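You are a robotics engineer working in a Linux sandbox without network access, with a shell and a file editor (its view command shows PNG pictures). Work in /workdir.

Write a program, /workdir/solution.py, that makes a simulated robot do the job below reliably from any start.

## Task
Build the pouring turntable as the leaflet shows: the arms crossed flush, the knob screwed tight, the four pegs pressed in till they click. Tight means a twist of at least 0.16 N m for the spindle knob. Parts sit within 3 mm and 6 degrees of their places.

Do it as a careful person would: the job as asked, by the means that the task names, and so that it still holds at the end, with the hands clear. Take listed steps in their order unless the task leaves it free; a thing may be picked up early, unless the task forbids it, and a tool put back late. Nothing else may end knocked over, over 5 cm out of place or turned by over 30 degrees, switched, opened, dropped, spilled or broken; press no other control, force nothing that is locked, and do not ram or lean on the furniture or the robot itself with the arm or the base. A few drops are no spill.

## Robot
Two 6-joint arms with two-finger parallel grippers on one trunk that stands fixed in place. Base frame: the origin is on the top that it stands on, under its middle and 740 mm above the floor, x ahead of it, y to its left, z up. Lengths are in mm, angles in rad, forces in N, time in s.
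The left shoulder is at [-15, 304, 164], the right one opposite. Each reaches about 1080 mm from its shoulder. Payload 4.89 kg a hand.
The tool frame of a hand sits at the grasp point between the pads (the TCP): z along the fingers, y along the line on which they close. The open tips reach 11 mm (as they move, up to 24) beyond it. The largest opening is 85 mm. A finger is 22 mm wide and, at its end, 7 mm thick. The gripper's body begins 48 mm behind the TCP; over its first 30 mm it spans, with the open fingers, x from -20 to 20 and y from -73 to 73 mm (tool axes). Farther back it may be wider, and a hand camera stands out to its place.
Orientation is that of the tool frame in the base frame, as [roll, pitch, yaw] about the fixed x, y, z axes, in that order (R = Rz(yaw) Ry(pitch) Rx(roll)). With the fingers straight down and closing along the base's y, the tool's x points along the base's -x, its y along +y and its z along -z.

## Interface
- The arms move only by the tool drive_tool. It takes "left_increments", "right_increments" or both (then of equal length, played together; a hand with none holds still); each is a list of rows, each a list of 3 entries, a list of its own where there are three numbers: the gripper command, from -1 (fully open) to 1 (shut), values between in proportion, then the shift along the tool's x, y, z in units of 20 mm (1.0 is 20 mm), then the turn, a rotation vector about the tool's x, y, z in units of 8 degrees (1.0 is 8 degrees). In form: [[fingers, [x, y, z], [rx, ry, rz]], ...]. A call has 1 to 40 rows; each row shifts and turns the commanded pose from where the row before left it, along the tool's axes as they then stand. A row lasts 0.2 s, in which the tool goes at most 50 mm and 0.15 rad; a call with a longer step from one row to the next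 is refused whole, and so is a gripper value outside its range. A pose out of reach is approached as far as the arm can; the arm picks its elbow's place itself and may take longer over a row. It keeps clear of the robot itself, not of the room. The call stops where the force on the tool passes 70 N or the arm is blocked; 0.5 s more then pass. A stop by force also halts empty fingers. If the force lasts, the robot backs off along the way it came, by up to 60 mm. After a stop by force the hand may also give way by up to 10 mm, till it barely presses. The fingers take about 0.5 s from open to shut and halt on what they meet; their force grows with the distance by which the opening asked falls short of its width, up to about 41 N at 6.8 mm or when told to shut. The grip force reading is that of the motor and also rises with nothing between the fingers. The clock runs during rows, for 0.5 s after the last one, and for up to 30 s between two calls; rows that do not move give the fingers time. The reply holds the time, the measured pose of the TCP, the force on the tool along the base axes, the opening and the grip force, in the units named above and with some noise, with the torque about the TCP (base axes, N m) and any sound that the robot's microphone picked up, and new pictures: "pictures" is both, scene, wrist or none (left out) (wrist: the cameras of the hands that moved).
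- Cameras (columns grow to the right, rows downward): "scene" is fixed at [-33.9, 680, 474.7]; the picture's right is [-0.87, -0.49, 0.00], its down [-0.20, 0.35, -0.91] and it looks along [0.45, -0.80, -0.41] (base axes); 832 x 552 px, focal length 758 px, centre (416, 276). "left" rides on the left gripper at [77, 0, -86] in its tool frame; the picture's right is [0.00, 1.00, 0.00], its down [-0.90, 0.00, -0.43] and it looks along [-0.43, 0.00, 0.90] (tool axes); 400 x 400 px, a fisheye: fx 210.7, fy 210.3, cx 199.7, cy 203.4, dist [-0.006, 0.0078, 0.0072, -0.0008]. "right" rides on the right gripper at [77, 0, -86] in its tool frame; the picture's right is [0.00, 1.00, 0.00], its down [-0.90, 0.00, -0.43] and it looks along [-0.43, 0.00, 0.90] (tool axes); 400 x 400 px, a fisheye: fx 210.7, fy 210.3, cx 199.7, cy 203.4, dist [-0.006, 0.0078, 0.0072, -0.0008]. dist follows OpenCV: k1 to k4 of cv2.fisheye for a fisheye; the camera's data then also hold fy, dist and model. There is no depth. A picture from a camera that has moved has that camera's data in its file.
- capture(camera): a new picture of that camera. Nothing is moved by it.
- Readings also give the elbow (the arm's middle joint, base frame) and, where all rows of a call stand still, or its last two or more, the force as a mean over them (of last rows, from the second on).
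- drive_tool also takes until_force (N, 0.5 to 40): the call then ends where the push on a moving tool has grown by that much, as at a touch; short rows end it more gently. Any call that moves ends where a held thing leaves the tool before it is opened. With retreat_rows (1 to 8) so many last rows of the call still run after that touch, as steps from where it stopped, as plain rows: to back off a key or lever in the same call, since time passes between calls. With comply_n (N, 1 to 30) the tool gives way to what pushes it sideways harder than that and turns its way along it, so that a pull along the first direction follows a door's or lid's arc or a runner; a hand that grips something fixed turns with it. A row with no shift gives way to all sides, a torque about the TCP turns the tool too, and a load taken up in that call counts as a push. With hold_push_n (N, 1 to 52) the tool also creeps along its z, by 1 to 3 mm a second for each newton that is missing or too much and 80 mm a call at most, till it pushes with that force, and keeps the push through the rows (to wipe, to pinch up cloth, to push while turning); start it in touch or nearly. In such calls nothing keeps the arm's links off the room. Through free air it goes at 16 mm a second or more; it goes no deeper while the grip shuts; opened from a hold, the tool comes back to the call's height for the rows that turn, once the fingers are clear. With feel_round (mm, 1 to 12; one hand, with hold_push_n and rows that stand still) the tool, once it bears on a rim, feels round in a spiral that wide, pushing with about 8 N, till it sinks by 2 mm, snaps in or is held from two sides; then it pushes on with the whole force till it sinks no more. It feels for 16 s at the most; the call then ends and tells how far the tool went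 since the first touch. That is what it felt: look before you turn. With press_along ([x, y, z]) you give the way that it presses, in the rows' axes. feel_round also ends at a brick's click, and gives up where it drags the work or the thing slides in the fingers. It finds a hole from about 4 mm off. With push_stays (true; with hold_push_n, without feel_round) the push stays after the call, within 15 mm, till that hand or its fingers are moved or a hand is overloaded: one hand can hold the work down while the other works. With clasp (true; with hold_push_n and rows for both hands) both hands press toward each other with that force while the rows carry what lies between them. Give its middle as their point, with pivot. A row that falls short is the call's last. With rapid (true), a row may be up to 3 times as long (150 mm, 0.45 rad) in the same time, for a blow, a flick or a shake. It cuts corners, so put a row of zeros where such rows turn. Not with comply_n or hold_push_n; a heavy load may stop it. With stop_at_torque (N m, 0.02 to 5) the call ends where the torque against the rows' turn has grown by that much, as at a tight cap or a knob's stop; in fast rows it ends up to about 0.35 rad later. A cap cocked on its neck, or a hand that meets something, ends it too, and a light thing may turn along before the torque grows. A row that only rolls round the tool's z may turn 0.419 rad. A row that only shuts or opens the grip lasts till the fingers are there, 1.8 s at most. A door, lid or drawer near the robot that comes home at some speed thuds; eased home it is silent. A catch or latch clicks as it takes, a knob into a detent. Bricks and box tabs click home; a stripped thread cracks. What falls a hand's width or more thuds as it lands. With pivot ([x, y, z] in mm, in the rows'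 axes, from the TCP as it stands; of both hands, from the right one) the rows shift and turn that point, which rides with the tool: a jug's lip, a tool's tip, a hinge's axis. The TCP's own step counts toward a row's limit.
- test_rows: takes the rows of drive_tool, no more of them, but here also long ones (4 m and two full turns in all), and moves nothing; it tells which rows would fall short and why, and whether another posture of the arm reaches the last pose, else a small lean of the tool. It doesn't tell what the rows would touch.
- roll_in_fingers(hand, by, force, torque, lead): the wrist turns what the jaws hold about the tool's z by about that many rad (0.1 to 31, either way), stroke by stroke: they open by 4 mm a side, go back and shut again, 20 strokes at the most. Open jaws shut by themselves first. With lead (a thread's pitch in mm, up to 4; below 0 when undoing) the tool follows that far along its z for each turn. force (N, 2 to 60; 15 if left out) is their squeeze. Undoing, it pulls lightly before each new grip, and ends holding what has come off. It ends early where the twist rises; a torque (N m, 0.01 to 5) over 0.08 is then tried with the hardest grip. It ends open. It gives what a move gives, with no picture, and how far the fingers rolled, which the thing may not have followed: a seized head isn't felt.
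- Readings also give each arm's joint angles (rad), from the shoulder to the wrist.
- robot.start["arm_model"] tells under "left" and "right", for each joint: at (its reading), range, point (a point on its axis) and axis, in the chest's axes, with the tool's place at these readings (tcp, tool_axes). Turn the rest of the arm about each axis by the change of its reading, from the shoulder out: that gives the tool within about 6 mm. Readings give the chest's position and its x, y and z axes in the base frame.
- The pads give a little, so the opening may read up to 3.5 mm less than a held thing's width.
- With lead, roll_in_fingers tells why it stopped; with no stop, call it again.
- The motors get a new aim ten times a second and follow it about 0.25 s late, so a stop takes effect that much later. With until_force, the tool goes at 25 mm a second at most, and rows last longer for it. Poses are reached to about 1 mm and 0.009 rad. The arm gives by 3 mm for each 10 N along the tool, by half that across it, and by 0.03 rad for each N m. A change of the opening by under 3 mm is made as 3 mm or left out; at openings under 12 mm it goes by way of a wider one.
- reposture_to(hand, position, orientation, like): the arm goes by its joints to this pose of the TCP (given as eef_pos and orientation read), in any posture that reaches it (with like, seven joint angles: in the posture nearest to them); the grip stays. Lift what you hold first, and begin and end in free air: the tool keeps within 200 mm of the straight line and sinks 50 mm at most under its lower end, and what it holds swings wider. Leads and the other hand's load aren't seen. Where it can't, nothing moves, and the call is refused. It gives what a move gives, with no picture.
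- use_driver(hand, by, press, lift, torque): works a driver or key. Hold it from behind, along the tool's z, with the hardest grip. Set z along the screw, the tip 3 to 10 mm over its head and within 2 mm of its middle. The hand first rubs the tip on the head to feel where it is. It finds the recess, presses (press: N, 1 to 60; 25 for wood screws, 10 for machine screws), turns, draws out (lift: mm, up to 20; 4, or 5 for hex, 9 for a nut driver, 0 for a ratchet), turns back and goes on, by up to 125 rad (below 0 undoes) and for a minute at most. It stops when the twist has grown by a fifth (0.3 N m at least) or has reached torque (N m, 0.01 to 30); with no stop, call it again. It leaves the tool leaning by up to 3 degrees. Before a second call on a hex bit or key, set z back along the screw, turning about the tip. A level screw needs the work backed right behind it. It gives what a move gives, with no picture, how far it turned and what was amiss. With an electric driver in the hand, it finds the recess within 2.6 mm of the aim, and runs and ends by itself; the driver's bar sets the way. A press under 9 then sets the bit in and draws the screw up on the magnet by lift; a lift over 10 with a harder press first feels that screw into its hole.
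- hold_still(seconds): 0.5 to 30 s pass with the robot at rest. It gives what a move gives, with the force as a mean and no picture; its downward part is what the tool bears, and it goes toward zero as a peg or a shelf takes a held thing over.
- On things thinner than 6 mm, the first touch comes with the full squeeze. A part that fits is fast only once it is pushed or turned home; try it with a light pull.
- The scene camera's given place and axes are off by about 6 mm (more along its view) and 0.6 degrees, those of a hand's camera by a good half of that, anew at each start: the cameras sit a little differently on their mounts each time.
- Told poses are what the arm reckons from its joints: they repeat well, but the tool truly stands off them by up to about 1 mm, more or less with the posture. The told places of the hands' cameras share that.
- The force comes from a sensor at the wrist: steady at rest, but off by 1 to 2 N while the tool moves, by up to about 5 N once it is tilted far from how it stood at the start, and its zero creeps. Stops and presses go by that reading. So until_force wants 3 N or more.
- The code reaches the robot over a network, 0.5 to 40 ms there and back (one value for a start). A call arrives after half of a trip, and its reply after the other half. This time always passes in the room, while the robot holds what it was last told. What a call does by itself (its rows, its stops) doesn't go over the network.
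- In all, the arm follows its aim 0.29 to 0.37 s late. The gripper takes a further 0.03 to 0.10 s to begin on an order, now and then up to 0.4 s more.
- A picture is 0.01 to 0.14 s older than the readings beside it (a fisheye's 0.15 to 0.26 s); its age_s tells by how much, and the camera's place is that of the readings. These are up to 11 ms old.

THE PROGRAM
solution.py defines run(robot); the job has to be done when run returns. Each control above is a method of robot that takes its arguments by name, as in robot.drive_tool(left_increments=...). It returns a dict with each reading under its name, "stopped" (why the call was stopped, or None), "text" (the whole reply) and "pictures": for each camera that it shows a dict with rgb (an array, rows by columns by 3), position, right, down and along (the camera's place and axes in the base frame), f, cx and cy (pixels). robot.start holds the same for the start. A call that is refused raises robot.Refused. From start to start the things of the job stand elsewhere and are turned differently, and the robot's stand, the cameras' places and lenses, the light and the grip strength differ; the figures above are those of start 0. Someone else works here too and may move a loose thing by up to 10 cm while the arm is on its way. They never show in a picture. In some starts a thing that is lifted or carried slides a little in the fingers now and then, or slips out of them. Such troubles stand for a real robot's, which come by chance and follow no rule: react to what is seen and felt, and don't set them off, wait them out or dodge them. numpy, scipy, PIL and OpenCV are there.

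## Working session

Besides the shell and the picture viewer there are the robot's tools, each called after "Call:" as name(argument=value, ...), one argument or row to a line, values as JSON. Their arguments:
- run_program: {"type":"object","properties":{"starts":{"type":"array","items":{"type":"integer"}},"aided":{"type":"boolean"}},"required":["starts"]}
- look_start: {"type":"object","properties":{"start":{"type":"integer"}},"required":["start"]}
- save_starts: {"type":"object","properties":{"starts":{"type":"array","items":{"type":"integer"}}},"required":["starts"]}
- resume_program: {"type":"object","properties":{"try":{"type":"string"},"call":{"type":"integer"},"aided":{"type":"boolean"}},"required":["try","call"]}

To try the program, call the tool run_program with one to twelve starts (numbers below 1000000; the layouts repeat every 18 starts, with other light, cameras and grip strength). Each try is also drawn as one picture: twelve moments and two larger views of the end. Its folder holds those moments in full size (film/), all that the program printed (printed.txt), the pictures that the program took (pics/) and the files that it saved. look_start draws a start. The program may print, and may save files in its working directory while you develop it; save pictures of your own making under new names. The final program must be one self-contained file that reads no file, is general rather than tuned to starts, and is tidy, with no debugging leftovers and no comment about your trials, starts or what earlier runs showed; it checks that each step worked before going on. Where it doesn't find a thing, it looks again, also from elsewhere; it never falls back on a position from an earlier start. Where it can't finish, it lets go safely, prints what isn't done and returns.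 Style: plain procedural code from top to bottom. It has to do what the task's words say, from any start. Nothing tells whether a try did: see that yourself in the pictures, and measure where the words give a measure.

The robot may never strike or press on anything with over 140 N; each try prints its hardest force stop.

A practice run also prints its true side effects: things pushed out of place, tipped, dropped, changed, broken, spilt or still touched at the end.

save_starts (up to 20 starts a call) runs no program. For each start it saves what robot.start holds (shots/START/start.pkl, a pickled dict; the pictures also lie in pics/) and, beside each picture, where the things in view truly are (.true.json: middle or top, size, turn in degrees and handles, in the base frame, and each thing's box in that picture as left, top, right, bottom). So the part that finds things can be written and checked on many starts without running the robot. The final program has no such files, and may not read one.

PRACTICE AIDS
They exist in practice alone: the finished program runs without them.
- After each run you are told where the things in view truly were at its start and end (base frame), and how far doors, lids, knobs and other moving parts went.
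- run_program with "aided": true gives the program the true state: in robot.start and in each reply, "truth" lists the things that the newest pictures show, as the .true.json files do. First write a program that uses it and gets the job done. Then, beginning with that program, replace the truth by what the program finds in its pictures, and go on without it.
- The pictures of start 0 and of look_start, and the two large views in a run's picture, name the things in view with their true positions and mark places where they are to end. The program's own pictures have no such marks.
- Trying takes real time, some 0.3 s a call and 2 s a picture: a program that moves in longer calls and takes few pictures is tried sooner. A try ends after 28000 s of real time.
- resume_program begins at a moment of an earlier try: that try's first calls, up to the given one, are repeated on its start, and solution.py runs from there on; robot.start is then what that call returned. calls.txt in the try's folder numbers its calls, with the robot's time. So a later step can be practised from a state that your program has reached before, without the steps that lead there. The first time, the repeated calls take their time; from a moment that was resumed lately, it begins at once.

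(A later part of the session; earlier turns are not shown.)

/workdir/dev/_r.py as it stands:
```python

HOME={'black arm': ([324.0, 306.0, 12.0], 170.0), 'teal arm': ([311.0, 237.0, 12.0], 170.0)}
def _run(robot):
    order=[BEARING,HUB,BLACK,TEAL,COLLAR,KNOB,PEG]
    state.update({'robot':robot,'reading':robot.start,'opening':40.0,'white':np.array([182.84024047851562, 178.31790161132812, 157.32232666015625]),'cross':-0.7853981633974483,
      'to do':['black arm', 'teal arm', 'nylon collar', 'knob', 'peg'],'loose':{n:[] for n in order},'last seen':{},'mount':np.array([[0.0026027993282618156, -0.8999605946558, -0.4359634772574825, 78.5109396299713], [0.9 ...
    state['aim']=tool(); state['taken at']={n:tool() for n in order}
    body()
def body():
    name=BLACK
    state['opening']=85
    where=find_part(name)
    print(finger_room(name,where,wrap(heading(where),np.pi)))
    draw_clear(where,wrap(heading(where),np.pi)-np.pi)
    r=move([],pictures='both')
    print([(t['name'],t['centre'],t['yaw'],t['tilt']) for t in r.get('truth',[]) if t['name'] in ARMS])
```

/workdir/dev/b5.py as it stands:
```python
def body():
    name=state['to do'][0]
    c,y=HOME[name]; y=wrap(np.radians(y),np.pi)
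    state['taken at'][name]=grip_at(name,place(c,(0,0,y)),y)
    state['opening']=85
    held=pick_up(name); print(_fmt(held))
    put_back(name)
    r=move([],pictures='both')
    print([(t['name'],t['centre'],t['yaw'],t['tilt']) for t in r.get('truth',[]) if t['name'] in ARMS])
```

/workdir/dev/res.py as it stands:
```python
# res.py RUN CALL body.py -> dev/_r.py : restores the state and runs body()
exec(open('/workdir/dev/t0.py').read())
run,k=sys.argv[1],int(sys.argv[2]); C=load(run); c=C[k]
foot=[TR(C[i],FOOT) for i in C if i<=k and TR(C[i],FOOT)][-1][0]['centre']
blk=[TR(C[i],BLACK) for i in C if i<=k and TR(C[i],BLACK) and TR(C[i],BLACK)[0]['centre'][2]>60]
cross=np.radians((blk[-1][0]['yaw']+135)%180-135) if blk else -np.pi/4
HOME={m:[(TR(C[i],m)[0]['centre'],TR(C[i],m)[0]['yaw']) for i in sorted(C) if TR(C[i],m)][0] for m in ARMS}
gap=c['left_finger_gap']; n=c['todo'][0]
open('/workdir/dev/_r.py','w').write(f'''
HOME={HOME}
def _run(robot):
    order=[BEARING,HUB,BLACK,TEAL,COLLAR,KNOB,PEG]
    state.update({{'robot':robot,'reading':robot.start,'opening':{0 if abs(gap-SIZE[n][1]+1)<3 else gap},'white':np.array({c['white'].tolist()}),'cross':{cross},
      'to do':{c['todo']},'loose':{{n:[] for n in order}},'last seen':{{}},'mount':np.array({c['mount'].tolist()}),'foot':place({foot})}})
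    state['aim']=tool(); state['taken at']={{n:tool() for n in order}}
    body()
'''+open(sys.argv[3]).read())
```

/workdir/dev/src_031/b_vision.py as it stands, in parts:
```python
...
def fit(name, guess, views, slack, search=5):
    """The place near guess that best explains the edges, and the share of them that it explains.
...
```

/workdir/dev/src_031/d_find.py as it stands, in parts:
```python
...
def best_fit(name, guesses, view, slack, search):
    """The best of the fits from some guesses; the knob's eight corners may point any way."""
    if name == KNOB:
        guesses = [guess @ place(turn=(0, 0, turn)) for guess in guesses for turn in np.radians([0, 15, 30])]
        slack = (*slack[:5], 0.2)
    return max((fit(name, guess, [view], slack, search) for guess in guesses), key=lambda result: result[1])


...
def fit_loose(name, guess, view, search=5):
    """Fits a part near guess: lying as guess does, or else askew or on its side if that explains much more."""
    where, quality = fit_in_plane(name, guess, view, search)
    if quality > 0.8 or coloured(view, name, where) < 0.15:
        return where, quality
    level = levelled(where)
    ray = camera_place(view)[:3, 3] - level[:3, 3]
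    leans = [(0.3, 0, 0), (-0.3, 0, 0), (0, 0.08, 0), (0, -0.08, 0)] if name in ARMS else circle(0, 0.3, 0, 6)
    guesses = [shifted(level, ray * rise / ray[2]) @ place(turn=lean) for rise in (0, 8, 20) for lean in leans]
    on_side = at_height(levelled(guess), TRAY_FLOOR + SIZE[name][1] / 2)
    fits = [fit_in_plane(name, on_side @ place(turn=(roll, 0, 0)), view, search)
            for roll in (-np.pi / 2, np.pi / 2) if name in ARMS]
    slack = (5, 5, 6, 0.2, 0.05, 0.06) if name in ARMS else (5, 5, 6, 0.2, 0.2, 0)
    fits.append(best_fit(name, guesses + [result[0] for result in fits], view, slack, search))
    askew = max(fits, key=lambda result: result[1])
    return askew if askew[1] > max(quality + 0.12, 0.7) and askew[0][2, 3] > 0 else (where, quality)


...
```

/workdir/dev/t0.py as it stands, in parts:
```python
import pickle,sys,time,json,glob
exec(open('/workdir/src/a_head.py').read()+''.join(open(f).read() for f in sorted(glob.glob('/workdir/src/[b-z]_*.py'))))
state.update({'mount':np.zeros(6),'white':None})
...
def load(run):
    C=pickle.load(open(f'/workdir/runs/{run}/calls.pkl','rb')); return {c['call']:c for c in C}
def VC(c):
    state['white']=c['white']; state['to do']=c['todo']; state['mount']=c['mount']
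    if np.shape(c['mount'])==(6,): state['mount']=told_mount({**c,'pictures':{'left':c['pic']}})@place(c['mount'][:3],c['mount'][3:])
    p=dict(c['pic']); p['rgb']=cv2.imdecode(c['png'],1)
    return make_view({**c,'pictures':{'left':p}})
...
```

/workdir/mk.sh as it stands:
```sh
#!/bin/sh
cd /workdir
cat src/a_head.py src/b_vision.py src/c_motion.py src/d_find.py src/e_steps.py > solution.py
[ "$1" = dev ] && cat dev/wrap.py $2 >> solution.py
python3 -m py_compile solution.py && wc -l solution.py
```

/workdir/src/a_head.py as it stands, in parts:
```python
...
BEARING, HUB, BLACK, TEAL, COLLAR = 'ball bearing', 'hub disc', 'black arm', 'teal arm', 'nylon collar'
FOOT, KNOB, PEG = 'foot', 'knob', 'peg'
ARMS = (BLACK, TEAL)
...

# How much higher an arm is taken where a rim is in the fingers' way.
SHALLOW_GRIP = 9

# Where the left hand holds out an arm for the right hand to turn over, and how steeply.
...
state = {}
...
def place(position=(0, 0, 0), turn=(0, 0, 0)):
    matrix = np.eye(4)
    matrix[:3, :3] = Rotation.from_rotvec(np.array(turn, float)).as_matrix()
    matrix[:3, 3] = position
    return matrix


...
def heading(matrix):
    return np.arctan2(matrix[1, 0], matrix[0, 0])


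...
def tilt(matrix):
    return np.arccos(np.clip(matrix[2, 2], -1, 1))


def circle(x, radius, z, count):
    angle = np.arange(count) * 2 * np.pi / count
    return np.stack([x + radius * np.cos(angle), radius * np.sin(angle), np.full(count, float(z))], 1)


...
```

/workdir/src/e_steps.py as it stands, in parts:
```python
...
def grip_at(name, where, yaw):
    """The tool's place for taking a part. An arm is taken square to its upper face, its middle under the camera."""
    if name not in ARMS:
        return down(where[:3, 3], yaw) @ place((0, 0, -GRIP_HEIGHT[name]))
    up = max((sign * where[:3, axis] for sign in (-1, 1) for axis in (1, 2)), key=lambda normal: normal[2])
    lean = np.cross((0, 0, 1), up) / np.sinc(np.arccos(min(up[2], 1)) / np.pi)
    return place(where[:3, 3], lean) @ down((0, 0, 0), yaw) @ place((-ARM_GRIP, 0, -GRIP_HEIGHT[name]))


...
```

Call:
run_program(
  starts=[45,49,53,58],
  aided=true,
)

```text
start 45: the program ran to its end; ended at 613 s after 271 calls; force stops 0; side effects: none; picture: runs/040_start45/film.png
truly, at the start (base frame, mm): spindle foot middle [273.0, 5.0, 49.0], turned -160.0 degrees; ball bearing middle [211.0, -197.0, 10.0], turned 90.0 degrees; hub disc middle [216.0, -297.0, 12.0], turned 90.0 degrees; nylon collar middle [286.0, -197.0, 9.0], turned 90.0 degrees; black arm middle [273.0, 270.0, 12.0], turned -178.0 degrees; teal arm middle [276.0, 200.0, 12.0], turned -178.0 degrees; spindle knob middle [296.0, -297.0, 17.0], turned 90.0 degrees; canvas peg middle [361.0, -177.0, 24.0], turned 90.0 degrees; canvas peg middle [361.0, -227.0, 24.0], turned 90.0 degrees; canvas peg middle [361.0, -277.0, 24.0], turned 90.0 degrees; canvas peg middle [361.0, -327.0, 24.0], turned 90.0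 degrees; turntable leaflet middle [576.0, 40.0, 133.0], turned -95.0 degrees; turntable parts tray middle [286.0, -252.0, 9.0], turned -90.0 degrees; turntable arms tray middle [275.0, 235.0, 6.0], turned -88.0 degrees
truly, at the end (base frame, mm): spindle foot middle [273.0, 5.0, 49.0], turned -160.0 degrees; ball bearing middle [273.0, 5.0, 40.0], turned 92.0 degrees; hub disc middle [273.0, 5.0, 54.0], turned 113.0 degrees; nylon collar middle [286.0, -197.0, 9.0], turned 90.0 degrees; black arm middle [273.0, 5.0, 70.0], turned -45.0 degrees; teal arm middle [273.0, 4.0, 70.0], turned 45.0 degrees; spindle knob middle [296.0, -297.0, 17.0], turned 90.0 degrees; canvas peg middle [361.0, -177.0, 24.0], turned 90.0 degrees; canvas peg middle [361.0, -227.0, 24.0], turned 90.0 degrees; canvas peg middle [361.0, -277.0, 24.0], turned 90.0 degrees; canvas peg middle [361.0, -327.0, 24.0], turned 90.0 degrees; turntable arms tray middle [275.0, 235.0, 6.0], turned -88.0 degrees; yellow t-shirt middle [265.0, 605.0, 22.0], its own corners (two of the hem, then the upper outer ends) [[315.0, 629.0, 3.0], [261.0, 599.0, 2.0], [232.0, 667.0, 1.0], [309.0, 490.0, 1.0]], the middle of its top edge [219.0, 570.0, 2.0], 22% lying open; turntable leaflet middle [576.0, 40.0, 133.0], turned -95.0 degrees
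Not finished: enough. Still to fit: nylon collar, knob, peg, peg, peg, peg.
left ['nylon collar', 'knob', 'peg', 'peg', 'peg', 'peg'] clock 613.4 calls 271 pics 113

start 49: the program ran to its end; ended at 470 s after 222 calls; force stops 0; side effects: spin low was dropped, not set down; spin high was dropped, not set down; picture: runs/040_start49/film.png
truly, at the start (base frame, mm): spindle foot middle [316.0, -13.0, 49.0], turned -147.0 degrees; ball bearing middle [218.0, -252.0, 10.0], turned 103.0 degrees; hub disc middle [246.0, -348.0, 12.0], turned 103.0 degrees; nylon collar middle [291.0, -235.0, 9.0], turned 103.0 degrees; black arm middle [324.0, 306.0, 12.0], turned 170.0 degrees; teal arm middle [311.0, 237.0, 12.0], turned 170.0 degrees; spindle knob middle [324.0, -330.0, 17.0], turned 103.0 degrees; canvas peg middle [359.0, -198.0, 24.0], turned 103.0 degrees; canvas peg middle [370.0, -247.0, 24.0], turned 103.0 degrees; canvas peg middle [382.0, -295.0, 24.0], turned 103.0 degrees; canvas peg middle [394.0, -344.0, 24.0], turned 103.0 degrees; turntable leaflet middle [598.0, 8.0, 133.0], turned -89.0 degrees; turntable parts tray middle [303.0, -288.0, 9.0], turned -77.0 degrees; turntable arms tray middle [317.0, 271.0, 6.0], turned -100.0 degrees
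truly, at the end (base frame, mm): spindle foot middle [316.0, -13.0, 49.0], turned -147.0 degrees; hub disc middle [315.0, -13.0, 54.0], turned 74.0 degrees; nylon collar middle [291.0, -235.0, 9.0], turned 103.0 degrees; black arm middle [316.0, -13.0, 70.0], turned 135.0 degrees; teal arm middle [316.0, -12.0, 70.0], turned 45.0 degrees; spindle knob middle [324.0, -330.0, 17.0], turned 103.0 degrees; canvas peg middle [359.0, -198.0, 24.0], turned 103.0 degrees; canvas peg middle [371.0, -247.0, 24.0], turned 103.0 degrees; canvas peg middle [382.0, -295.0, 24.0], turned 103.0 degrees; canvas peg middle [394.0, -344.0, 24.0], turned 103.0 degrees; turntable arms tray middle [317.0, 272.0, 6.0], turned -100.0 degrees; yellow t-shirt middle [265.0, 605.0, 22.0], its own corners (two of the hem, then the upper outer ends) [[315.0, 629.0, 3.0], [261.0, 599.0, 2.0], [232.0, 667.0, 1.0], [309.0, 490.0, 1.0]], the middle of its top edge [219.0, 570.0, 2.0], 22% lying open; turntable leaflet middle [598.0, 8.0, 133.0], turned -89.0 degrees
Not finished: enough. Still to fit: nylon collar, knob, peg, peg, peg, peg.
left ['nylon collar', 'knob', 'peg', 'peg', 'peg', 'peg'] clock 470.5 calls 222 pics 104

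start 53: the program ran to its end; ended at 620 s after 255 calls; force stops 0; side effects: spin high was dropped, not set down; spin low was dropped, not set down; picture: runs/040_start53/film.png
truly, at the start (base frame, mm): spindle foot middle [239.0, -35.0, 49.0], turned -28.0 degrees; ball bearing middle [199.0, -245.0, 10.0], turned 97.0 degrees; hub disc middle [215.0, -344.0, 12.0], turned 97.0 degrees; nylon collar middle [273.0, -236.0, 9.0], turned 97.0 degrees; black arm middle [333.0, 304.0, 12.0], turned 176.0 degrees; teal arm middle [327.0, 234.0, 12.0], turned 176.0 degrees; spindle knob middle [295.0, -334.0, 17.0], turned 97.0 degrees; canvas peg middle [346.0, -208.0, 24.0], turned 97.0 degrees; canvas peg middle [351.0, -257.0, 24.0], turned 97.0 degrees; canvas peg middle [357.0, -307.0, 24.0], turned 97.0 degrees; canvas peg middle [363.0, -357.0, 24.0], turned 97.0 degrees; turntable leaflet middle [584.0, -85.0, 133.0], turned -92.0 degrees; turntable parts tray middle [280.0, -291.0, 9.0], turned -83.0 degrees; turntable arms tray middle [330.0, 269.0, 6.0], turned -94.0 degrees
truly, at the end (base frame, mm): spindle foot middle [239.0, -35.0, 49.0], turned -28.0 degrees; ball bearing middle [238.0, -35.0, 40.0], turned 130.0 degrees; hub disc middle [238.0, -35.0, 54.0], turned 87.0 degrees; nylon collar middle [273.0, -236.0, 9.0], turned 97.0 degrees; black arm middle [239.0, -35.0, 70.0], turned 135.0 degrees; teal arm middle [239.0, -35.0, 70.0], turned -135.0 degrees; canvas peg middle [346.0, -208.0, 24.0], turned 97.0 degrees; canvas peg middle [351.0, -257.0, 24.0], turned 97.0 degrees; turntable arms tray middle [330.0, 269.0, 6.0], turned -94.0 degrees; yellow t-shirt middle [265.0, 555.0, 22.0], its own corners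 (two of the hem, then the upper outer ends) [[315.0, 579.0, 3.0], [261.0, 549.0, 2.0], [232.0, 617.0, 1.0], [309.0, 440.0, 1.0]], the middle of its top edge [219.0, 520.0, 2.0], 22% lying open
Not finished: enough. Still to fit: nylon collar, knob, peg, peg, peg, peg.
left ['nylon collar', 'knob', 'peg', 'peg', 'peg', 'peg'] clock 619.7 calls 255 pics 103

start 58: the program ran to its end; ended at 326 s after 142 calls; force stops 0; side effects: none; picture: runs/040_start58/film.png
truly, at the start (base frame, mm): spindle foot middle [230.0, 65.0, 49.0], turned -74.0 degrees; ball bearing middle [211.0, -194.0, 10.0], turned 94.0 degrees; hub disc middle [224.0, -293.0, 12.0], turned 94.0 degrees; nylon collar middle [286.0, -188.0, 9.0], turned 94.0 degrees; black arm middle [313.0, 349.0, 12.0], turned -168.0 degrees; teal arm middle [328.0, 280.0, 12.0], turned -168.0 degrees; spindle knob middle [304.0, -287.0, 17.0], turned 94.0 degrees; canvas peg middle [359.0, -162.0, 24.0], turned 94.0 degrees; canvas peg middle [363.0, -212.0, 24.0], turned 94.0 degrees; canvas peg middle [367.0, -262.0, 24.0], turned 94.0 degrees; canvas peg middle [371.0, -312.0, 24.0], turned 94.0 degrees; turntable leaflet middle [560.0, -45.0, 133.0], turned -87.0 degrees; turntable parts tray middle [290.0, -243.0, 9.0], turned -86.0 degrees; turntable arms tray middle [320.0, 315.0, 6.0], turned -78.0 degrees
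truly, at the end (base frame, mm): spindle foot middle [230.0, 65.0, 49.0], turned -74.0 degrees; hub disc middle [230.0, 65.0, 54.0], turned 115.0 degrees; nylon collar middle [286.0, -188.0, 9.0], turned 94.0 degrees; black arm middle [262.0, 161.0, 15.0], turned -174.0 degrees; teal arm middle [328.0, 281.0, 12.0], turned -168.0 degrees; spindle knob middle [304.0, -287.0, 17.0], turned 94.0 degrees; canvas peg middle [359.0, -163.0, 24.0], turned 94.0 degrees; canvas peg middle [363.0, -212.0, 24.0], turned 94.0 degrees; canvas peg middle [367.0, -262.0, 24.0], turned 94.0 degrees; canvas peg middle [371.0, -312.0, 24.0], turned 94.0 degrees; turntable arms tray middle [320.0, 315.0, 6.0], turned -78.0 degrees; yellow t-shirt middle [265.0, 605.0, 22.0], its own corners (two of the hem, then the upper outer ends) [[316.0, 628.0, 3.0], [261.0, 599.0, 2.0], [233.0, 667.0, 1.0], [309.0, 490.0, 1.0]], the middle of its top edge [220.0, 570.0, 2.0], 22% lying open
Not finished: the black arm lies out of reach. Still to fit: black arm, teal arm, nylon collar, knob, peg, peg, peg, peg.
left ['black arm', 'teal arm', 'nylon collar', 'knob', 'peg', 'peg', 'peg', 'peg'] clock 325.9 calls 142 pics 74
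```

```bash
cd /workdir; for r in runs/040_*; do echo == $r; grep -E "DROP|<< fit_part|>> turn_over|>> draw_clear" $r/log.txt | cut -c1-70 | tr -s ' ' | tr '\n' ';'; echo; grep -E "hardest press|stops so far|leant" $r/log.txt | head -2 | cut -c1-220; done
```

```text
== runs/040_start45
 DROP ball bearing 6; DROPPED [([241.0, -110.0, 6.0], 0)];<< fit_part -> False; DROP ball bearing 2; DROPPED [([241.0, -110.0, 6.0], 0)];<< fit_part -> False;<< fit_part -> True; DROP hub disc 2; DROPPED [([216.0, -297.0, 12.0], 0)];<< fit_part -> False; DROP hub disc 6; DROPPED [([232.0, -213.0, 12.0], 0)];<< fit_part -> False;<< fit_part -> True; DROP black arm 2; DROPPED [([277.0, 270.0, 12.0], 0)];<< fit_part -> False; DROP black arm 5; DROPPED [([279.0, 211.0, 28.0], 0)];<< fit_part -> False;<< fit_part -> True; DROP teal arm 5; DROPPED [([275.0, 125.0, 13.0], 90)];<< fit_part -> False; >> turn_over [teal arm, <32.5,0.1,17.7 h-180.0 t89.8>, 1.57]; >> turn_over [teal arm, <31.4,-0.0,18.3 h180.0 t179.9>, 3.14];<< fit_part -> True;
== runs/040_start49
 DROP ball bearing 4; DROPPED [([218.0, -252.0, 10.0], 0)];<< fit_part -> False; DROP ball bearing 3; DROPPED [([217.0, -251.0, 10.0], 0)];<< fit_part -> False;<< fit_part -> True; DROP hub disc 6; DROPPED [([262.0, -279.0, 12.0], 0)];<< fit_part -> False; DROP hub disc 5; DROPPED [([259.0, -298.0, 12.0], 0)];<< fit_part -> False;<< fit_part -> True; DROP black arm 5; DROPPED [([324.0, 271.0, 12.0], 0)];<< fit_part -> False; >> draw_clear [<323.9,271.6,12.0 h-14.7 t0.0>, -0.26]; DROP black arm 5; DROPPED [([315.0, 159.0, 20.0], 7)];<< fit_part -> False;<< fit_part -> True; DROP teal arm 6; DROPPED [([317.0, 126.0, 8.0], 0)];<< fit_part -> False;<< fit_part -> True;
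== runs/040_start53
 DROP ball bearing 4; DROPPED [([200.0, -236.0, 10.0], 0)];<< fit_part -> False; DROP ball bearing 5; DROPPED [([205.0, -217.0, 10.0], 0)];<< fit_part -> False;<< fit_part -> True; DROP hub disc 3; DROPPED [([216.0, -344.0, 12.0], 0)];<< fit_part -> False; DROP hub disc 5; DROPPED [([218.0, -300.0, 12.0], 0)];<< fit_part -> False;<< fit_part -> True; DROP black arm 3; DROPPED [([327.0, 300.0, 12.0], 180)];<< fit_part -> False; >> turn_over [black arm, <32.2,-0.2,17.7 h-179.9 t179.8>, 3.14]; DROP black arm 4; DROPPED [([327.0, 306.0, 12.0], 180)];<< fit_part -> False; >> turn_over [black arm, <30.3,-0.4,17.6 h-179.7 t179.6>, 3.14];<< fit_part -> True; DROP teal arm 6; DROPPED [([313.0, 93.0, 13.0], 90)];<< fit_part -> False; >> turn_over [teal arm, <31.7,-0.2,18.3 h180.0 t90.1>, 1.57];<< fit_part -> True;
== runs/040_start58
 DROP ball bearing 2; DROPPED [([212.0, -194.0, 10.0], 0)];<< fit_part -> False; DROP ball bearing 5; DROPPED [([216.0, -146.0, 15.0], 23)];<< fit_part -> False;<< fit_part -> True; DROP hub disc 4; DROPPED [([224.0, -294.0, 12.0], 0)];<< fit_part -> False; DROP hub disc 4; DROPPED [([233.0, -224.0, 12.0], 0)];<< fit_part -> False;<< fit_part -> True; DROP black arm 6; DROPPED [([292.0, 272.0, 28.0], 0)];<< fit_part -> False; DROP black arm 5; DROPPED [([262.0, 161.0, 15.0], 43)];<< fit_part -> False;
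```

```bash
cd /workdir && tail -32 runs/040_start58/log.txt | cut -c1-260; python3 - <<'E'
import pickle
E
tail -8 runs/040_start58/calls.txt
```

```text
             fit upright black arm [<112.9,365.7,17.0 h69.8 t90.0>, 0.34] col 0.65
             fit upright black arm [<107.1,379.2,17.0 h75.1 t90.0>, 0.34] col 0.74
             fit upright black arm [<122.3,472.8,12.0 h76.5 t0.0>, 0.27] col 0.69
             fit upright black arm [<112.9,377.9,17.0 h78.0 t90.0>, 0.28] col 0.56
             fit upright black arm [<110.5,485.9,17.0 h76.4 t90.0>, 0.34] col 0.00
             fit upright black arm [<119.7,474.1,12.0 h77.9 t0.0>, 0.31] col 0.74
             fit upright black arm [<115.0,377.7,17.0 h76.7 t90.0>, 0.32] col 0.56
             fit upright black arm [<87.8,405.9,17.0 h71.8 t90.0>, 0.33] col 0.00
             fit upright black arm [<392.1,164.4,12.0 h-14.7 t0.0>, 0.31] col 0.59
             fit upright black arm [<401.2,161.3,17.0 h-10.9 t90.0>, 0.38] col 0.65
             fit upright black arm [<401.6,166.8,17.0 h-14.5 t90.0>, 0.40] col 0.51
        == spot_parts [view, black arm, 4] -> []
        == spot_parts [view, teal arm, 4] -> [<327.5,281.0,12.0 h12.1 t0.0>]
        == spot_parts [view, nylon collar, 4] -> []
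        == spot_parts [view, knob, 4] -> []
        == spot_parts [view, peg, 7] -> []
        #139 drive [14, 'wrist'] t317 [329.7, 169.9, 199.9] y-90.2 F[0.8, 1.0, 0.4] gap84.7
             fit upright black arm [<261.5,160.5,12.0 h6.2 t0.0>, 0.60] col 0.97
             fit upright black arm [<262.7,165.8,17.0 h6.2 t90.0>, 0.47] col 0.97
             fit upright black arm [<261.7,165.8,17.0 h6.2 t90.0>, 0.49] col 0.97
             fit loose black arm [<261.4,160.9,14.6 h6.3 t34.0>, 0.80] col 0.97
        == spot_parts [view, black arm, 4] -> [<261.4,160.9,14.6 h6.3 t34.0>]
        == spot_parts [view, teal arm, 4] -> [<327.0,280.6,12.0 h12.2 t0.0>]
        == spot_parts [view, nylon collar, 4] -> []
        == spot_parts [view, knob, 4] -> []
        == spot_parts [view, peg, 7] -> []
      == find_part [black arm] -> <261.4,160.9,14.6 h6.3 t34.0>
      >> reach_round [black arm, <261.4,160.9,14.6 h6.3 t34.0>, []]
          #140 test_rows left hand would fall short: row 6, 7 (row 6: the arm would meet the robot's body; short by 5.0 mm and 0.0 rad; no clear posture reaches the last pose from here;
          #141 test_rows left hand would fall short: row 6, 7 (row 6: joint 6 at its end (1 is at the shoulder); short by 72.0 mm and 0.017 rad; another posture of the arm reaches the l
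#142 drive [13] t326 [329.9, 329.5, 220.0] y0.1 F[0.4, 0.2, 0.7] gap84.7
mount [ 83.42   2.59 -92.3 ]
135 297.9 s drive_tool
136 299.3 s drive_tool
137 301.0 s drive_tool
138 303.7 s drive_tool
139 316.9 s drive_tool
140 322.6 s test_rows
141 322.6 s test_rows
142 325.9 s drive_tool
```

View /workdir/runs/040_start58/film.png

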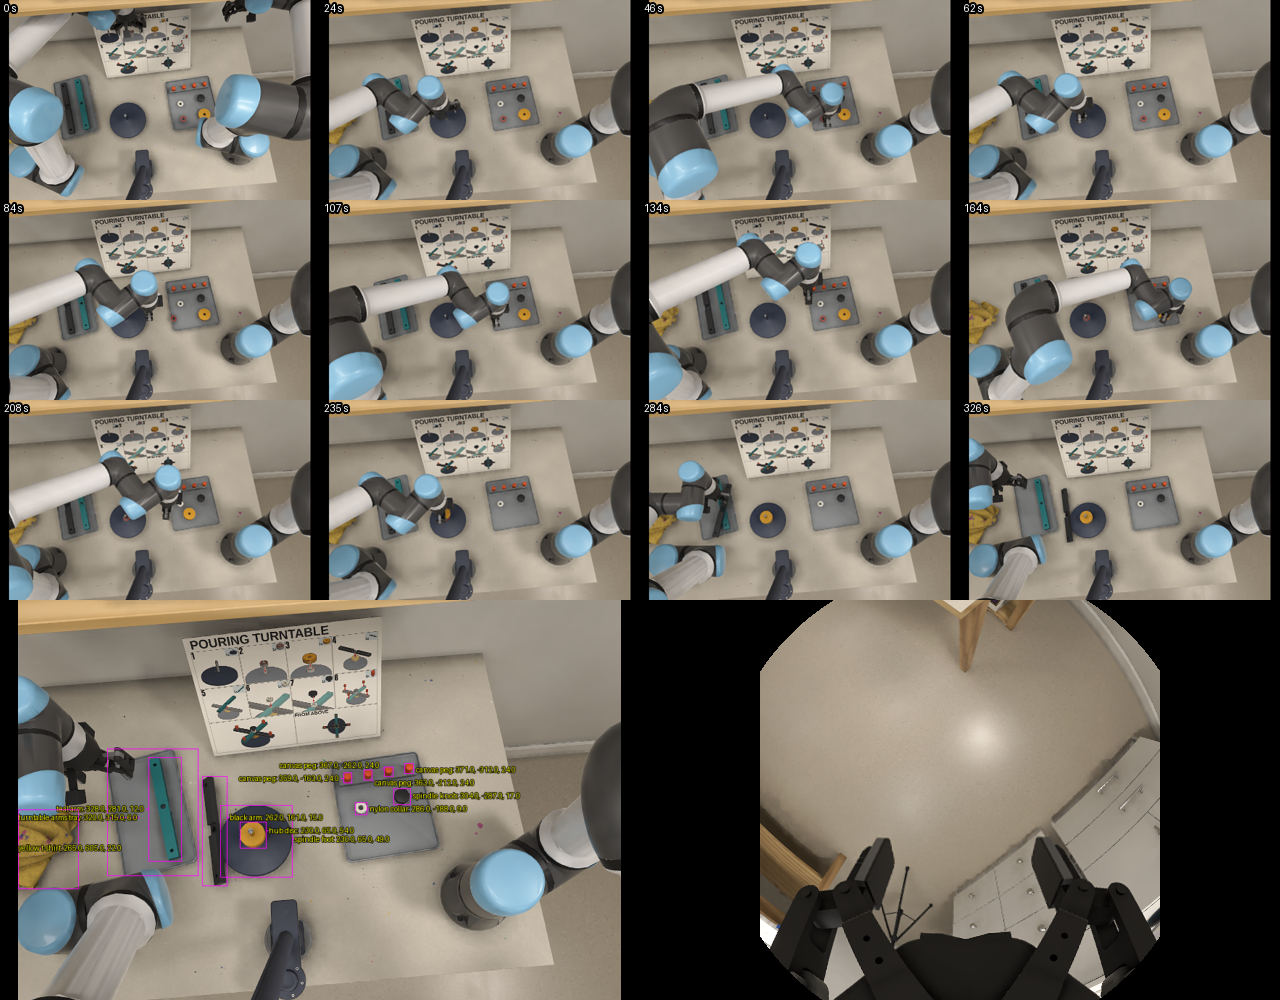

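```bash
cd /workdir && python3 - <<'E'
s=open('src/e_steps.py').read()
old=s[s.index("    lean = np.cross((0, 0, 1), up)"):s.index("    return place(where[:3, 3], lean)")]
s=s.replace(old,"    lean = np.cross((0, 0, 1), up)\n    lean *= min(np.arccos(min(up[2], 1)), MOST_LEAN) / (np.linalg.norm(lean) + 1e-9)\n")
s=s.replace("An arm is taken square to its upper face, its middle under the camera.","The hand leans with an arm and has its middle under the camera.")
open('src/e_steps.py','w').write(s)
s=open('src/a_head.py').read()
s=s.replace("""# How much higher an arm is taken where a rim is in the fingers' way.
SHALLOW_GRIP = 9
""","""# How much higher an arm is taken where a rim is in the fingers' way, and how far the hand may lean with it.
SHALLOW_GRIP = 9
MOST_LEAN = np.radians(25)
""")
open('src/a_head.py','w').write(s)
E
sed -n 3,14p src/e_steps.py; grep -n "DROPPED" -A4 runs/040_start58/log.txt | tail -6 | cut -c1-150
```

```text
# ---------------------------------------------------------------- picking up

def grip_at(name, where, yaw):
    """The tool's place for taking a part. The hand leans with an arm and has its middle under the camera."""
    if name not in ARMS:
        return down(where[:3, 3], yaw) @ place((0, 0, -GRIP_HEIGHT[name]))
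    up = max((sign * where[:3, axis] for sign in (-1, 1) for axis in (1, 2)), key=lambda normal: normal[2])
    lean = np.cross((0, 0, 1), up)
    lean *= min(np.arccos(min(up[2], 1)), MOST_LEAN) / (np.linalg.norm(lean) + 1e-9)
    return place(where[:3, 3], lean) @ down((0, 0, 0), yaw) @ place((-ARM_GRIP, 0, -GRIP_HEIGHT[name]))


--
462:    DROPPED [([262.0, 161.0, 15.0], 43)]
463-    >> put_back [black arm]
464-      #135 drive [3] t298 [265.0, 78.8, 170.0] y-39.6 F[0.9, 0.7, 0.4] gap40.0
465-      #136 drive [4] t299 [264.9, 79.0, 150.4] y-39.6 F[0.7, 0.6, 0.6] gap40.0
466-    << put_back  -> None
```

```bash
cd /workdir && python3 dev/res.py 040_start58 136 dev/b5.py && ./mk.sh dev dev/_r.py
```

```text
1210 solution.py
```

Call:
resume_program(
  try="040_start58",
  call=136,
  aided=true,
)

```text
start 58: the program ran to its end; ended at 469 s after 59 calls; force stops 0; side effects: none; picture: runs/041_start58/film.png
truly, at the start (base frame, mm): spindle foot middle [230.0, 65.0, 49.0], turned -74.0 degrees; ball bearing middle [211.0, -194.0, 10.0], turned 94.0 degrees; hub disc middle [224.0, -293.0, 12.0], turned 94.0 degrees; nylon collar middle [286.0, -188.0, 9.0], turned 94.0 degrees; black arm middle [313.0, 349.0, 12.0], turned -168.0 degrees; teal arm middle [328.0, 280.0, 12.0], turned -168.0 degrees; spindle knob middle [304.0, -287.0, 17.0], turned 94.0 degrees; canvas peg middle [359.0, -162.0, 24.0], turned 94.0 degrees; canvas peg middle [363.0, -212.0, 24.0], turned 94.0 degrees; canvas peg middle [367.0, -262.0, 24.0], turned 94.0 degrees; canvas peg middle [371.0, -312.0, 24.0], turned 94.0 degrees; turntable leaflet middle [560.0, -45.0, 133.0], turned -87.0 degrees; turntable parts tray middle [290.0, -243.0, 9.0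], turned -86.0 degrees; turntable arms tray middle [320.0, 315.0, 6.0], turned -78.0 degrees
truly, at the end (base frame, mm): spindle foot middle [230.0, 65.0, 49.0], turned -74.0 degrees; hub disc middle [230.0, 65.0, 54.0], turned 115.0 degrees; nylon collar middle [286.0, -188.0, 9.0], turned 94.0 degrees; black arm middle [262.0, 161.0, 15.0], turned -174.0 degrees; teal arm middle [328.0, 281.0, 12.0], turned -168.0 degrees; spindle knob middle [304.0, -287.0, 17.0], turned 94.0 degrees; canvas peg middle [359.0, -163.0, 24.0], turned 94.0 degrees; canvas peg middle [363.0, -212.0, 24.0], turned 94.0 degrees; canvas peg middle [367.0, -262.0, 24.0], turned 94.0 degrees; canvas peg middle [371.0, -312.0, 24.0], turned 94.0 degrees; turntable arms tray middle [320.0, 315.0, 6.0], turned -78.0 degrees; turntable leaflet middle [560.0, -45.0, 133.0], turned -87.0 degrees; turntable parts tray middle [290.0, -243.0, 9.0], turned -86.0 degrees; yellow t-shirt middle [265.0, 605.0, 22.0], its own corners (two of the hem, then the upper outer ends) [[316.0, 628.0, 3.0], [261.0, 599.0, 2.0], [233.0, 667.0, 1.0], [309.0, 490.0, 1.0]], the middle of its top edge [220.0, 570.0, 2.0], 22% lying open
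Traceback (most recent call last):
  File "solution.py", line 1190, in run
    try: _run(p)
         ~~~~^^^
  File "solution.py", line 1201, in _run
    body()
    ~~~~^^
  File "solution.py", line 1207, in body
    held=pick_up(name); print(_fmt(held))
  File "solution.py", line 1142, in g
    try: r=f(*a,**k)
           ~^^^^^^^^
  File "solution.py", line 855, in pick_up
    raise Unfinished(f"the {name} can't be picked up")
<run_path>.Unfinished: the black arm can't be picked up

left ['black arm', 'teal arm', 'nylon collar', 'knob', 'peg', 'peg', 'peg', 'peg'] clock 468.9 calls 59 pics 26
```

```bash
cd /workdir && cut -c1-220 runs/041_start58/log.txt | grep -v -E "-> \[\]|fit upright|fit fit_loose|spot_parts|     R " -e "-> \[\]" | head -70
```

```text
grep: invalid option -- '>'
Usage: grep [OPTION]... PATTERNS [FILE]...
Try 'grep --help' for more information.
```

```bash
cd /workdir && cut -c1-200 runs/041_start58/log.txt | grep -v -E "fit upright|fit fit_loose|spot_parts|     R " | head -60
```

```text
>> pick_up [black arm]
    #1 drive [9, 'wrist'] t302 [321.0, 269.8, 199.7] y-0.5 F[0.7, 0.1, 0.4] gap84.7
    #2 drive [14, 'wrist'] t315 [330.6, 170.3, 199.5] y-89.4 F[0.4, 0.8, 0.6] gap84.7
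         fit loose black arm [<261.1,161.0,14.5 h6.3 t33.6>, 0.86] col 0.94
  == find_part [black arm] -> <261.1,161.0,14.5 h6.3 t33.6>
  >> reach_round [black arm, <261.1,161.0,14.5 h6.3 t33.6>, []]
      #3 test_rows every row is in reach
    == choose_yaw [black arm, <261.1,161.0,14.5 h6.3 t33.6>, []] -> 0.11
    #4 drive [17, 'wrist'] t324 [292.8, 165.2, 77.0] y6.2 F[0.6, 0.5, 0.5] gap40.0
         truth black arm [262.0, 161.0, 15.0] yaw -174.0 tilt 43 in tool [30.9 -1.1 62.1]
       fit loose black arm [<258.2,166.2,23.7 h5.9 t91.1>, 0.76] col 0.99
    #5 drive [1] t327 [288.5, 167.7, 78.3] y5.7 F[0.7, 0.2, 0.3] gap40.0
    #6 drive [4, 8] t329 [288.3, 169.6, 42.5] y5.7 F[0.6, 0.9, 0.9] gap40.0
    #7 drive [2, 'wrist'] t330 [288.4, 169.5, 42.5] y6.3 F[0.7, 0.5, 0.4] gap40.0
         truth black arm [262.0, 161.0, 15.0] yaw -174.0 tilt 43 in tool [27.9 -6.1 26.6]
       fit loose black arm [<247.1,165.2,23.4 h6.0 t91.1>, 0.71] col 0.98
    #8 drive [3] t332 [287.7, 168.4, 87.3] y6.3 F[0.9, 0.7, 0.1] gap40.0
  << reach_round  -> None
  == find_part [black arm] -> <247.1,165.2,23.4 h6.0 t91.1>
  >> reach_round [black arm, <247.1,165.2,23.4 h6.0 t91.1>, []]
      #9 test_rows every row is in reach
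    == choose_yaw [black arm, <247.1,165.2,23.4 h6.0 t91.1>, []] -> 0.11
    #10 drive [9, 'wrist'] t334 [278.8, 168.5, 86.0] y5.7 F[0.7, 0.6, 0.7] gap40.0
         truth black arm [262.0, 161.0, 15.0] yaw -174.0 tilt 43 in tool [17.7 -5.9 70.9]
       fit loose black arm [<257.6,167.0,23.8 h6.0 t91.1>, 0.52] col 1.00
  << reach_round  -> None
    #11 drive [17, 'wrist'] t340 [330.3, 169.7, 200.6] y-90.0 F[0.1, 0.5, 0.1] gap84.7
         fit loose black arm [<261.3,161.1,14.6 h6.4 t34.0>, 0.81] col 0.96
  == find_part [black arm] -> <261.3,161.1,14.6 h6.4 t34.0>
  >> reach_round [black arm, <261.3,161.1,14.6 h6.4 t34.0>, []]
      #12 test_rows every row is in reach
    == choose_yaw [black arm, <261.3,161.1,14.6 h6.4 t34.0>, []] -> 0.11
    #13 drive [18, 'wrist'] t350 [292.7, 164.7, 77.1] y6.5 F[0.5, 0.3, 0.8] gap40.3
         truth black arm [262.0, 161.0, 15.0] yaw -174.0 tilt 43 in tool [30.8  0.  62.2]
       fit loose black arm [<257.9,165.8,25.0 h5.9 t90.5>, 0.80] col 0.98
    #14 drive [1] t352 [288.2, 169.1, 79.2] y5.9 F[0.5, 0.6, 0.7] gap40.3
    #15 drive [4, 8] t354 [288.4, 168.9, 44.4] y5.8 F[0.6, 0.7, 0.9] gap40.3
    #16 drive [2, 'wrist'] t356 [288.4, 168.9, 44.5] y5.8 F[0.8, 0.9, 0.9] gap40.3
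         truth black arm [262.0, 161.0, 15.0] yaw -174.0 tilt 43 in tool [28.3 -5.3 28.3]
       fit loose black arm [<252.7,165.9,24.9 h6.0 t90.5>, 0.69] col 0.94
    #17 drive [3] t358 [286.7, 168.0, 89.9] y5.8 F[0.8, 0.6, 0.3] gap40.3
  << reach_round  -> None
  == find_part [black arm] -> <252.7,165.9,24.9 h6.0 t90.5>
  >> reach_round [black arm, <252.7,165.9,24.9 h6.0 t90.5>, []]
      #18 test_rows every row is in reach
    == choose_yaw [black arm, <252.7,165.9,24.9 h6.0 t90.5>, []] -> 0.10
    #19 drive [3, 'wrist'] t359 [284.5, 169.4, 87.6] y5.8 F[0.8, 0.8, 0.7] gap40.3
         truth black arm [262.0, 161.0, 15.0] yaw -174.0 tilt 43 in tool [22.9 -6.2 72.7]
       fit loose black arm [<257.5,166.7,25.2 h5.9 t90.5>, 0.63] col 1.00
    #20 drive [1] t361 [286.7, 168.7, 79.2] y6.0 F[0.4, 0.9, 0.7] gap40.3
    #21 drive [4, 8] t363 [288.6, 169.9, 44.5] y6.0 F[0.6, 0.8, 0.7] gap40.3
    #22 drive [2, 'wrist'] t364 [288.6, 169.9, 44.6] y6.0 F[0.4, 0.7, 0.5] gap40.3
         truth black arm [262.0, 161.0, 15.0] yaw -174.0 tilt 43 in tool [28.7 -6.2 28.3]
       fit loose black arm [<246.3,165.2,24.8 h6.0 t90.5>, 0.70] col 1.00
    #23 drive [3] t367 [286.7, 169.6, 89.7] y6.0 F[0.5, 0.6, 0.3] gap40.3
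  << reach_round  -> None
  == find_part [black arm] -> <246.3,165.2,24.8 h6.0 t90.5>
  >> reach_round [black arm, <246.3,165.2,24.8 h6.0 t90.5>, []]
      #24 test_rows every row is in reach
    == choose_yaw [black arm, <246.3,165.2,24.8 h6.0 t90.5>, []] -> 0.11
```

```bash
cd /workdir && cat dev/t0.py; cat > dev/x4.py <<'E'
exec(open('/workdir/dev/t0.py').read())
import time
def F(x): return f"<{x[0,3]:.1f},{x[1,3]:.1f},{x[2,3]:.1f} h{np.degrees(heading(x)):.1f} t{np.degrees(tilt(x)):.1f}>"
C=load('041_start58')
for k in (2,4,7,13,16):
    v=VC(C[k])
    state['to do']=[BLACK,TEAL,COLLAR,KNOB,PEG]
    for roll,z in ((34,14.5),(43,15),(50,15),(91,24)):
        for sg in (1,-1):
            g=place((261.5,161 if roll<90 else 166,z),(0,0,np.radians(6)))@place(turn=(sg*np.radians(roll),0,0))
            w,q=fit(BLACK,g,[v],(5,5,6,0.2,0.05,0.06),3)
            print(k,sg*roll,F(w),'%.2f'%q)
E
python3 dev/x4.py
```

```text
import pickle,sys,time,json,glob
exec(open('/workdir/src/a_head.py').read()+''.join(open(f).read() for f in sorted(glob.glob('/workdir/src/[b-z]_*.py'))))
state.update({'mount':np.zeros(6),'white':None})
np.set_printoptions(suppress=True,precision=2,linewidth=220)
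NAMES={'spindle foot':FOOT,'spindle knob':KNOB,'canvas peg':PEG}
def V(l,gap=85): return make_view({'pictures':{'left':l['pic']},'left_eef_pos':l['p'],'left_orientation':l['o'],'left_finger_gap':gap})
def VF(f,gap):
    c=json.load(open(f[:-4]+'.json')); c['rgb']=cv2.imread(f)[:,:,::-1].copy()
    A=Rotation.from_matrix(np.array([c['right'],c['down'],c['along']]).T).as_matrix(); M=np.array([[0,1,0],[-0.9026,0,-0.4305],[-0.4305,0,0.9026]]).T
    R=A@M.T; p=np.array(c['position'])-R@np.array([77,0,-86.])
    return make_view({'pictures':{'left':c},'left_eef_pos':p,'left_orientation':Rotation.from_matrix(R).as_euler('xyz'),'left_finger_gap':gap})
def draw(view,items,sc=3,crop=None,text=''):
    im=cv2.resize(np.asarray(view['lens']['rgb'])[:,:,::-1],None,fx=sc,fy=sc,interpolation=cv2.INTER_CUBIC)
    for n,w in items:
        m=match_edges(view,n,w,1.25); e=edge_errors(view,w,m); px=project(view,apply(w,m[0]))
        for u,ok in zip(px,m[3]&(abs(e)<0.8)): cv2.circle(im,tuple(np.round((u+0.5)*sc-0.5).astype(int).tolist()),1,(0,255,0) if ok else (255,0,255),-1)
    if crop is not None:
        x,y,h=[int(v) for v in crop]; x=min(max(x,h),400-h); y=min(max(y,h),400-h); im=im[(y-h)*sc:(y+h)*sc,(x-h)*sc:(x+h)*sc].copy()
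    cv2.putText(im,text,(4,14),0,0.45,(0,255,255)); return im
def sheet(f,ims,cols):
    ims=list(ims)
    while len(ims)%cols: ims.append(ims[0]*0)
    cv2.imwrite(f,np.vstack([np.hstack(ims[i:i+cols]) for i in range(0,len(ims),cols)]))
def load(run):
    C=pickle.load(open(f'/workdir/runs/{run}/calls.pkl','rb')); return {c['call']:c for c in C}
def VC(c):
    state['white']=c['white']; state['to do']=c['todo']; state['mount']=c['mount']
    if np.shape(c['mount'])==(6,): state['mount']=told_mount({**c,'pictures':{'left':c['pic']}})@place(c['mount'][:3],c['mount'][3:])
    p=dict(c['pic']); p['rgb']=cv2.imdecode(c['png'],1)
    return make_view({**c,'pictures':{'left':p}})
def TR(c,name): return [t for t in c.get('truth',[]) if NAMES.get(t['name'],t['name'])==name]
2 34 <261.2,161.3,15.3 h5.9 t28.7> 0.62
2 -34 <261.1,161.0,14.3 h6.3 t34.7> 0.87
2 43 <261.0,160.5,12.4 h6.6 t27.0> 0.66
2 -43 <261.2,161.0,14.3 h6.3 t35.2> 0.88
2 50 <261.1,160.5,12.7 h6.6 t27.5> 0.66
2 -50 <261.1,160.9,14.1 h6.3 t36.0> 0.88
2 91 <264.6,168.9,26.2 h6.1 t88.1> 0.51
2 -91 <265.0,168.2,24.0 h6.2 t90.7> 0.49
4 34 <263.1,161.1,16.5 h6.0 t46.9> 0.60
4 -34 <261.5,161.6,14.1 h6.1 t44.2> 0.94
4 43 <258.8,160.7,14.2 h6.1 t45.3> 0.58
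4 -43 <261.5,161.6,14.1 h6.1 t44.4> 0.93
4 50 <262.5,161.0,17.6 h6.1 t49.1> 0.57
4 -50 <261.5,161.6,14.1 h6.1 t44.6> 0.93
4 91 <262.9,166.4,24.6 h5.9 t89.9> 0.72
4 -91 <253.2,165.2,24.0 h5.9 t91.2> 0.71
7 34 <259.9,160.8,12.3 h6.2 t36.1> 0.54
7 -34 <261.3,161.5,14.6 h6.2 t43.8> 0.92
7 43 <258.9,160.6,16.0 h6.2 t44.2> 0.55
7 -43 <261.3,161.5,14.5 h6.2 t43.9> 0.91
7 50 <263.3,161.0,17.2 h6.1 t45.4> 0.53
7 -50 <261.3,161.5,14.5 h6.2 t44.0> 0.91
7 91 <259.1,166.1,27.3 h6.2 t90.7> 0.69
7 -91 <256.5,165.3,27.1 h6.2 t91.9> 0.68
13 34 <264.3,161.1,13.7 h6.2 t44.8> 0.60
13 -34 <261.5,161.4,14.3 h6.2 t44.4> 0.93
13 43 <264.3,161.1,13.8 h6.2 t45.0> 0.60
13 -43 <261.5,161.4,14.3 h6.2 t44.6> 0.93
13 50 <264.2,161.1,13.8 h6.2 t45.1> 0.60
13 -50 <261.5,161.4,14.3 h6.2 t44.8> 0.92
13 91 <262.8,166.5,25.6 h6.0 t91.8> 0.70
13 -91 <260.7,165.9,25.3 h6.0 t90.1> 0.67
16 34 <260.3,160.9,12.0 h6.1 t34.4> 0.53
16 -34 <261.7,161.6,13.9 h6.1 t44.2> 0.90
16 43 <259.5,160.8,15.8 h6.1 t43.9> 0.53
16 -43 <261.7,161.6,14.0 h6.1 t44.4> 0.90
16 50 <262.5,161.1,18.1 h6.1 t46.9> 0.56
16 -50 <261.7,161.6,14.0 h6.1 t44.5> 0.90
16 91 <258.2,166.2,27.3 h6.1 t90.0> 0.68
16 -91 <260.5,166.2,27.3 h6.1 t90.8> 0.64
```

```bash
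cd /workdir && python3 - <<'E'
s=open('src/d_find.py').read()
s=s.replace("""    leans = [(0.3, 0, 0), (-0.3, 0, 0), (0, 0.08, 0), (0, -0.08, 0)] if name in ARMS else circle(0, 0.3, 0, 6)
""","""    leans = circle(0, 0.3, 0, 6)
    if name in ARMS:
        leans = [(roll, 0, 0) for roll in (-0.75, -0.3, 0.3, 0.75)] + [(0, -0.08, 0), (0, 0.08, 0)]
""")
s=s.replace("best_fit(name, guesses + [result[0] for result in fits], view, slack, search)","best_fit(name, [where] + guesses + [result[0] for result in fits], view, slack, search)")
open('src/d_find.py','w').write(s)
E
./mk.sh dev dev/_r.py
```

```text
1212 solution.py
```

Call:
resume_program(
  try="040_start58",
  call=136,
  aided=true,
)

```text
start 58: the program ran to its end; ended at 503 s after 88 calls; force stops 0; side effects: none; picture: runs/042_start58/film.png
truly, at the start (base frame, mm): spindle foot middle [230.0, 65.0, 49.0], turned -74.0 degrees; ball bearing middle [211.0, -194.0, 10.0], turned 94.0 degrees; hub disc middle [224.0, -293.0, 12.0], turned 94.0 degrees; nylon collar middle [286.0, -188.0, 9.0], turned 94.0 degrees; black arm middle [313.0, 349.0, 12.0], turned -168.0 degrees; teal arm middle [328.0, 280.0, 12.0], turned -168.0 degrees; spindle knob middle [304.0, -287.0, 17.0], turned 94.0 degrees; canvas peg middle [359.0, -162.0, 24.0], turned 94.0 degrees; canvas peg middle [363.0, -212.0, 24.0], turned 94.0 degrees; canvas peg middle [367.0, -262.0, 24.0], turned 94.0 degrees; canvas peg middle [371.0, -312.0, 24.0], turned 94.0 degrees; turntable leaflet middle [560.0, -45.0, 133.0], turned -87.0 degrees; turntable parts tray middle [290.0, -243.0, 9.0], turned -86.0 degrees; turntable arms tray middle [320.0, 315.0, 6.0], turned -78.0 degrees
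truly, at the end (base frame, mm): spindle foot middle [230.0, 65.0, 49.0], turned -74.0 degrees; ball bearing middle [230.0, 65.0, 40.0], turned 113.0 degrees; hub disc middle [230.0, 65.0, 54.0], turned 115.0 degrees; nylon collar middle [286.0, -188.0, 9.0], turned 94.0 degrees; black arm middle [317.0, 349.0, 12.0], turned -168.0 degrees; teal arm middle [328.0, 281.0, 12.0], turned -168.0 degrees; spindle knob middle [304.0, -287.0, 17.0], turned 94.0 degrees; canvas peg middle [359.0, -163.0, 24.0], turned 94.0 degrees; canvas peg middle [363.0, -212.0, 24.0], turned 94.0 degrees; canvas peg middle [367.0, -262.0, 24.0], turned 94.0 degrees; canvas peg middle [371.0, -312.0, 24.0], turned 94.0 degrees; turntable arms tray middle [320.0, 315.0, 6.0], turned -78.0 degrees; yellow t-shirt middle [265.0, 605.0, 22.0], its own corners (two of the hem, then the upper outer ends) [[316.0, 628.0, 3.0], [261.0, 599.0, 2.0], [233.0, 667.0, 1.0], [309.0, 490.0, 1.0]], the middle of its top edge [220.0, 570.0, 2.0], 22% lying open
<32.5,0.5,18.7 h-179.7 t179.6>
[('black arm', [317.0, 349.0, 12.0], -168.0, 0), ('teal arm', [328.0, 281.0, 12.0], -168.0, 0)]
left ['black arm', 'teal arm', 'nylon collar', 'knob', 'peg', 'peg', 'peg', 'peg'] clock 502.8 calls 88 pics 26
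```

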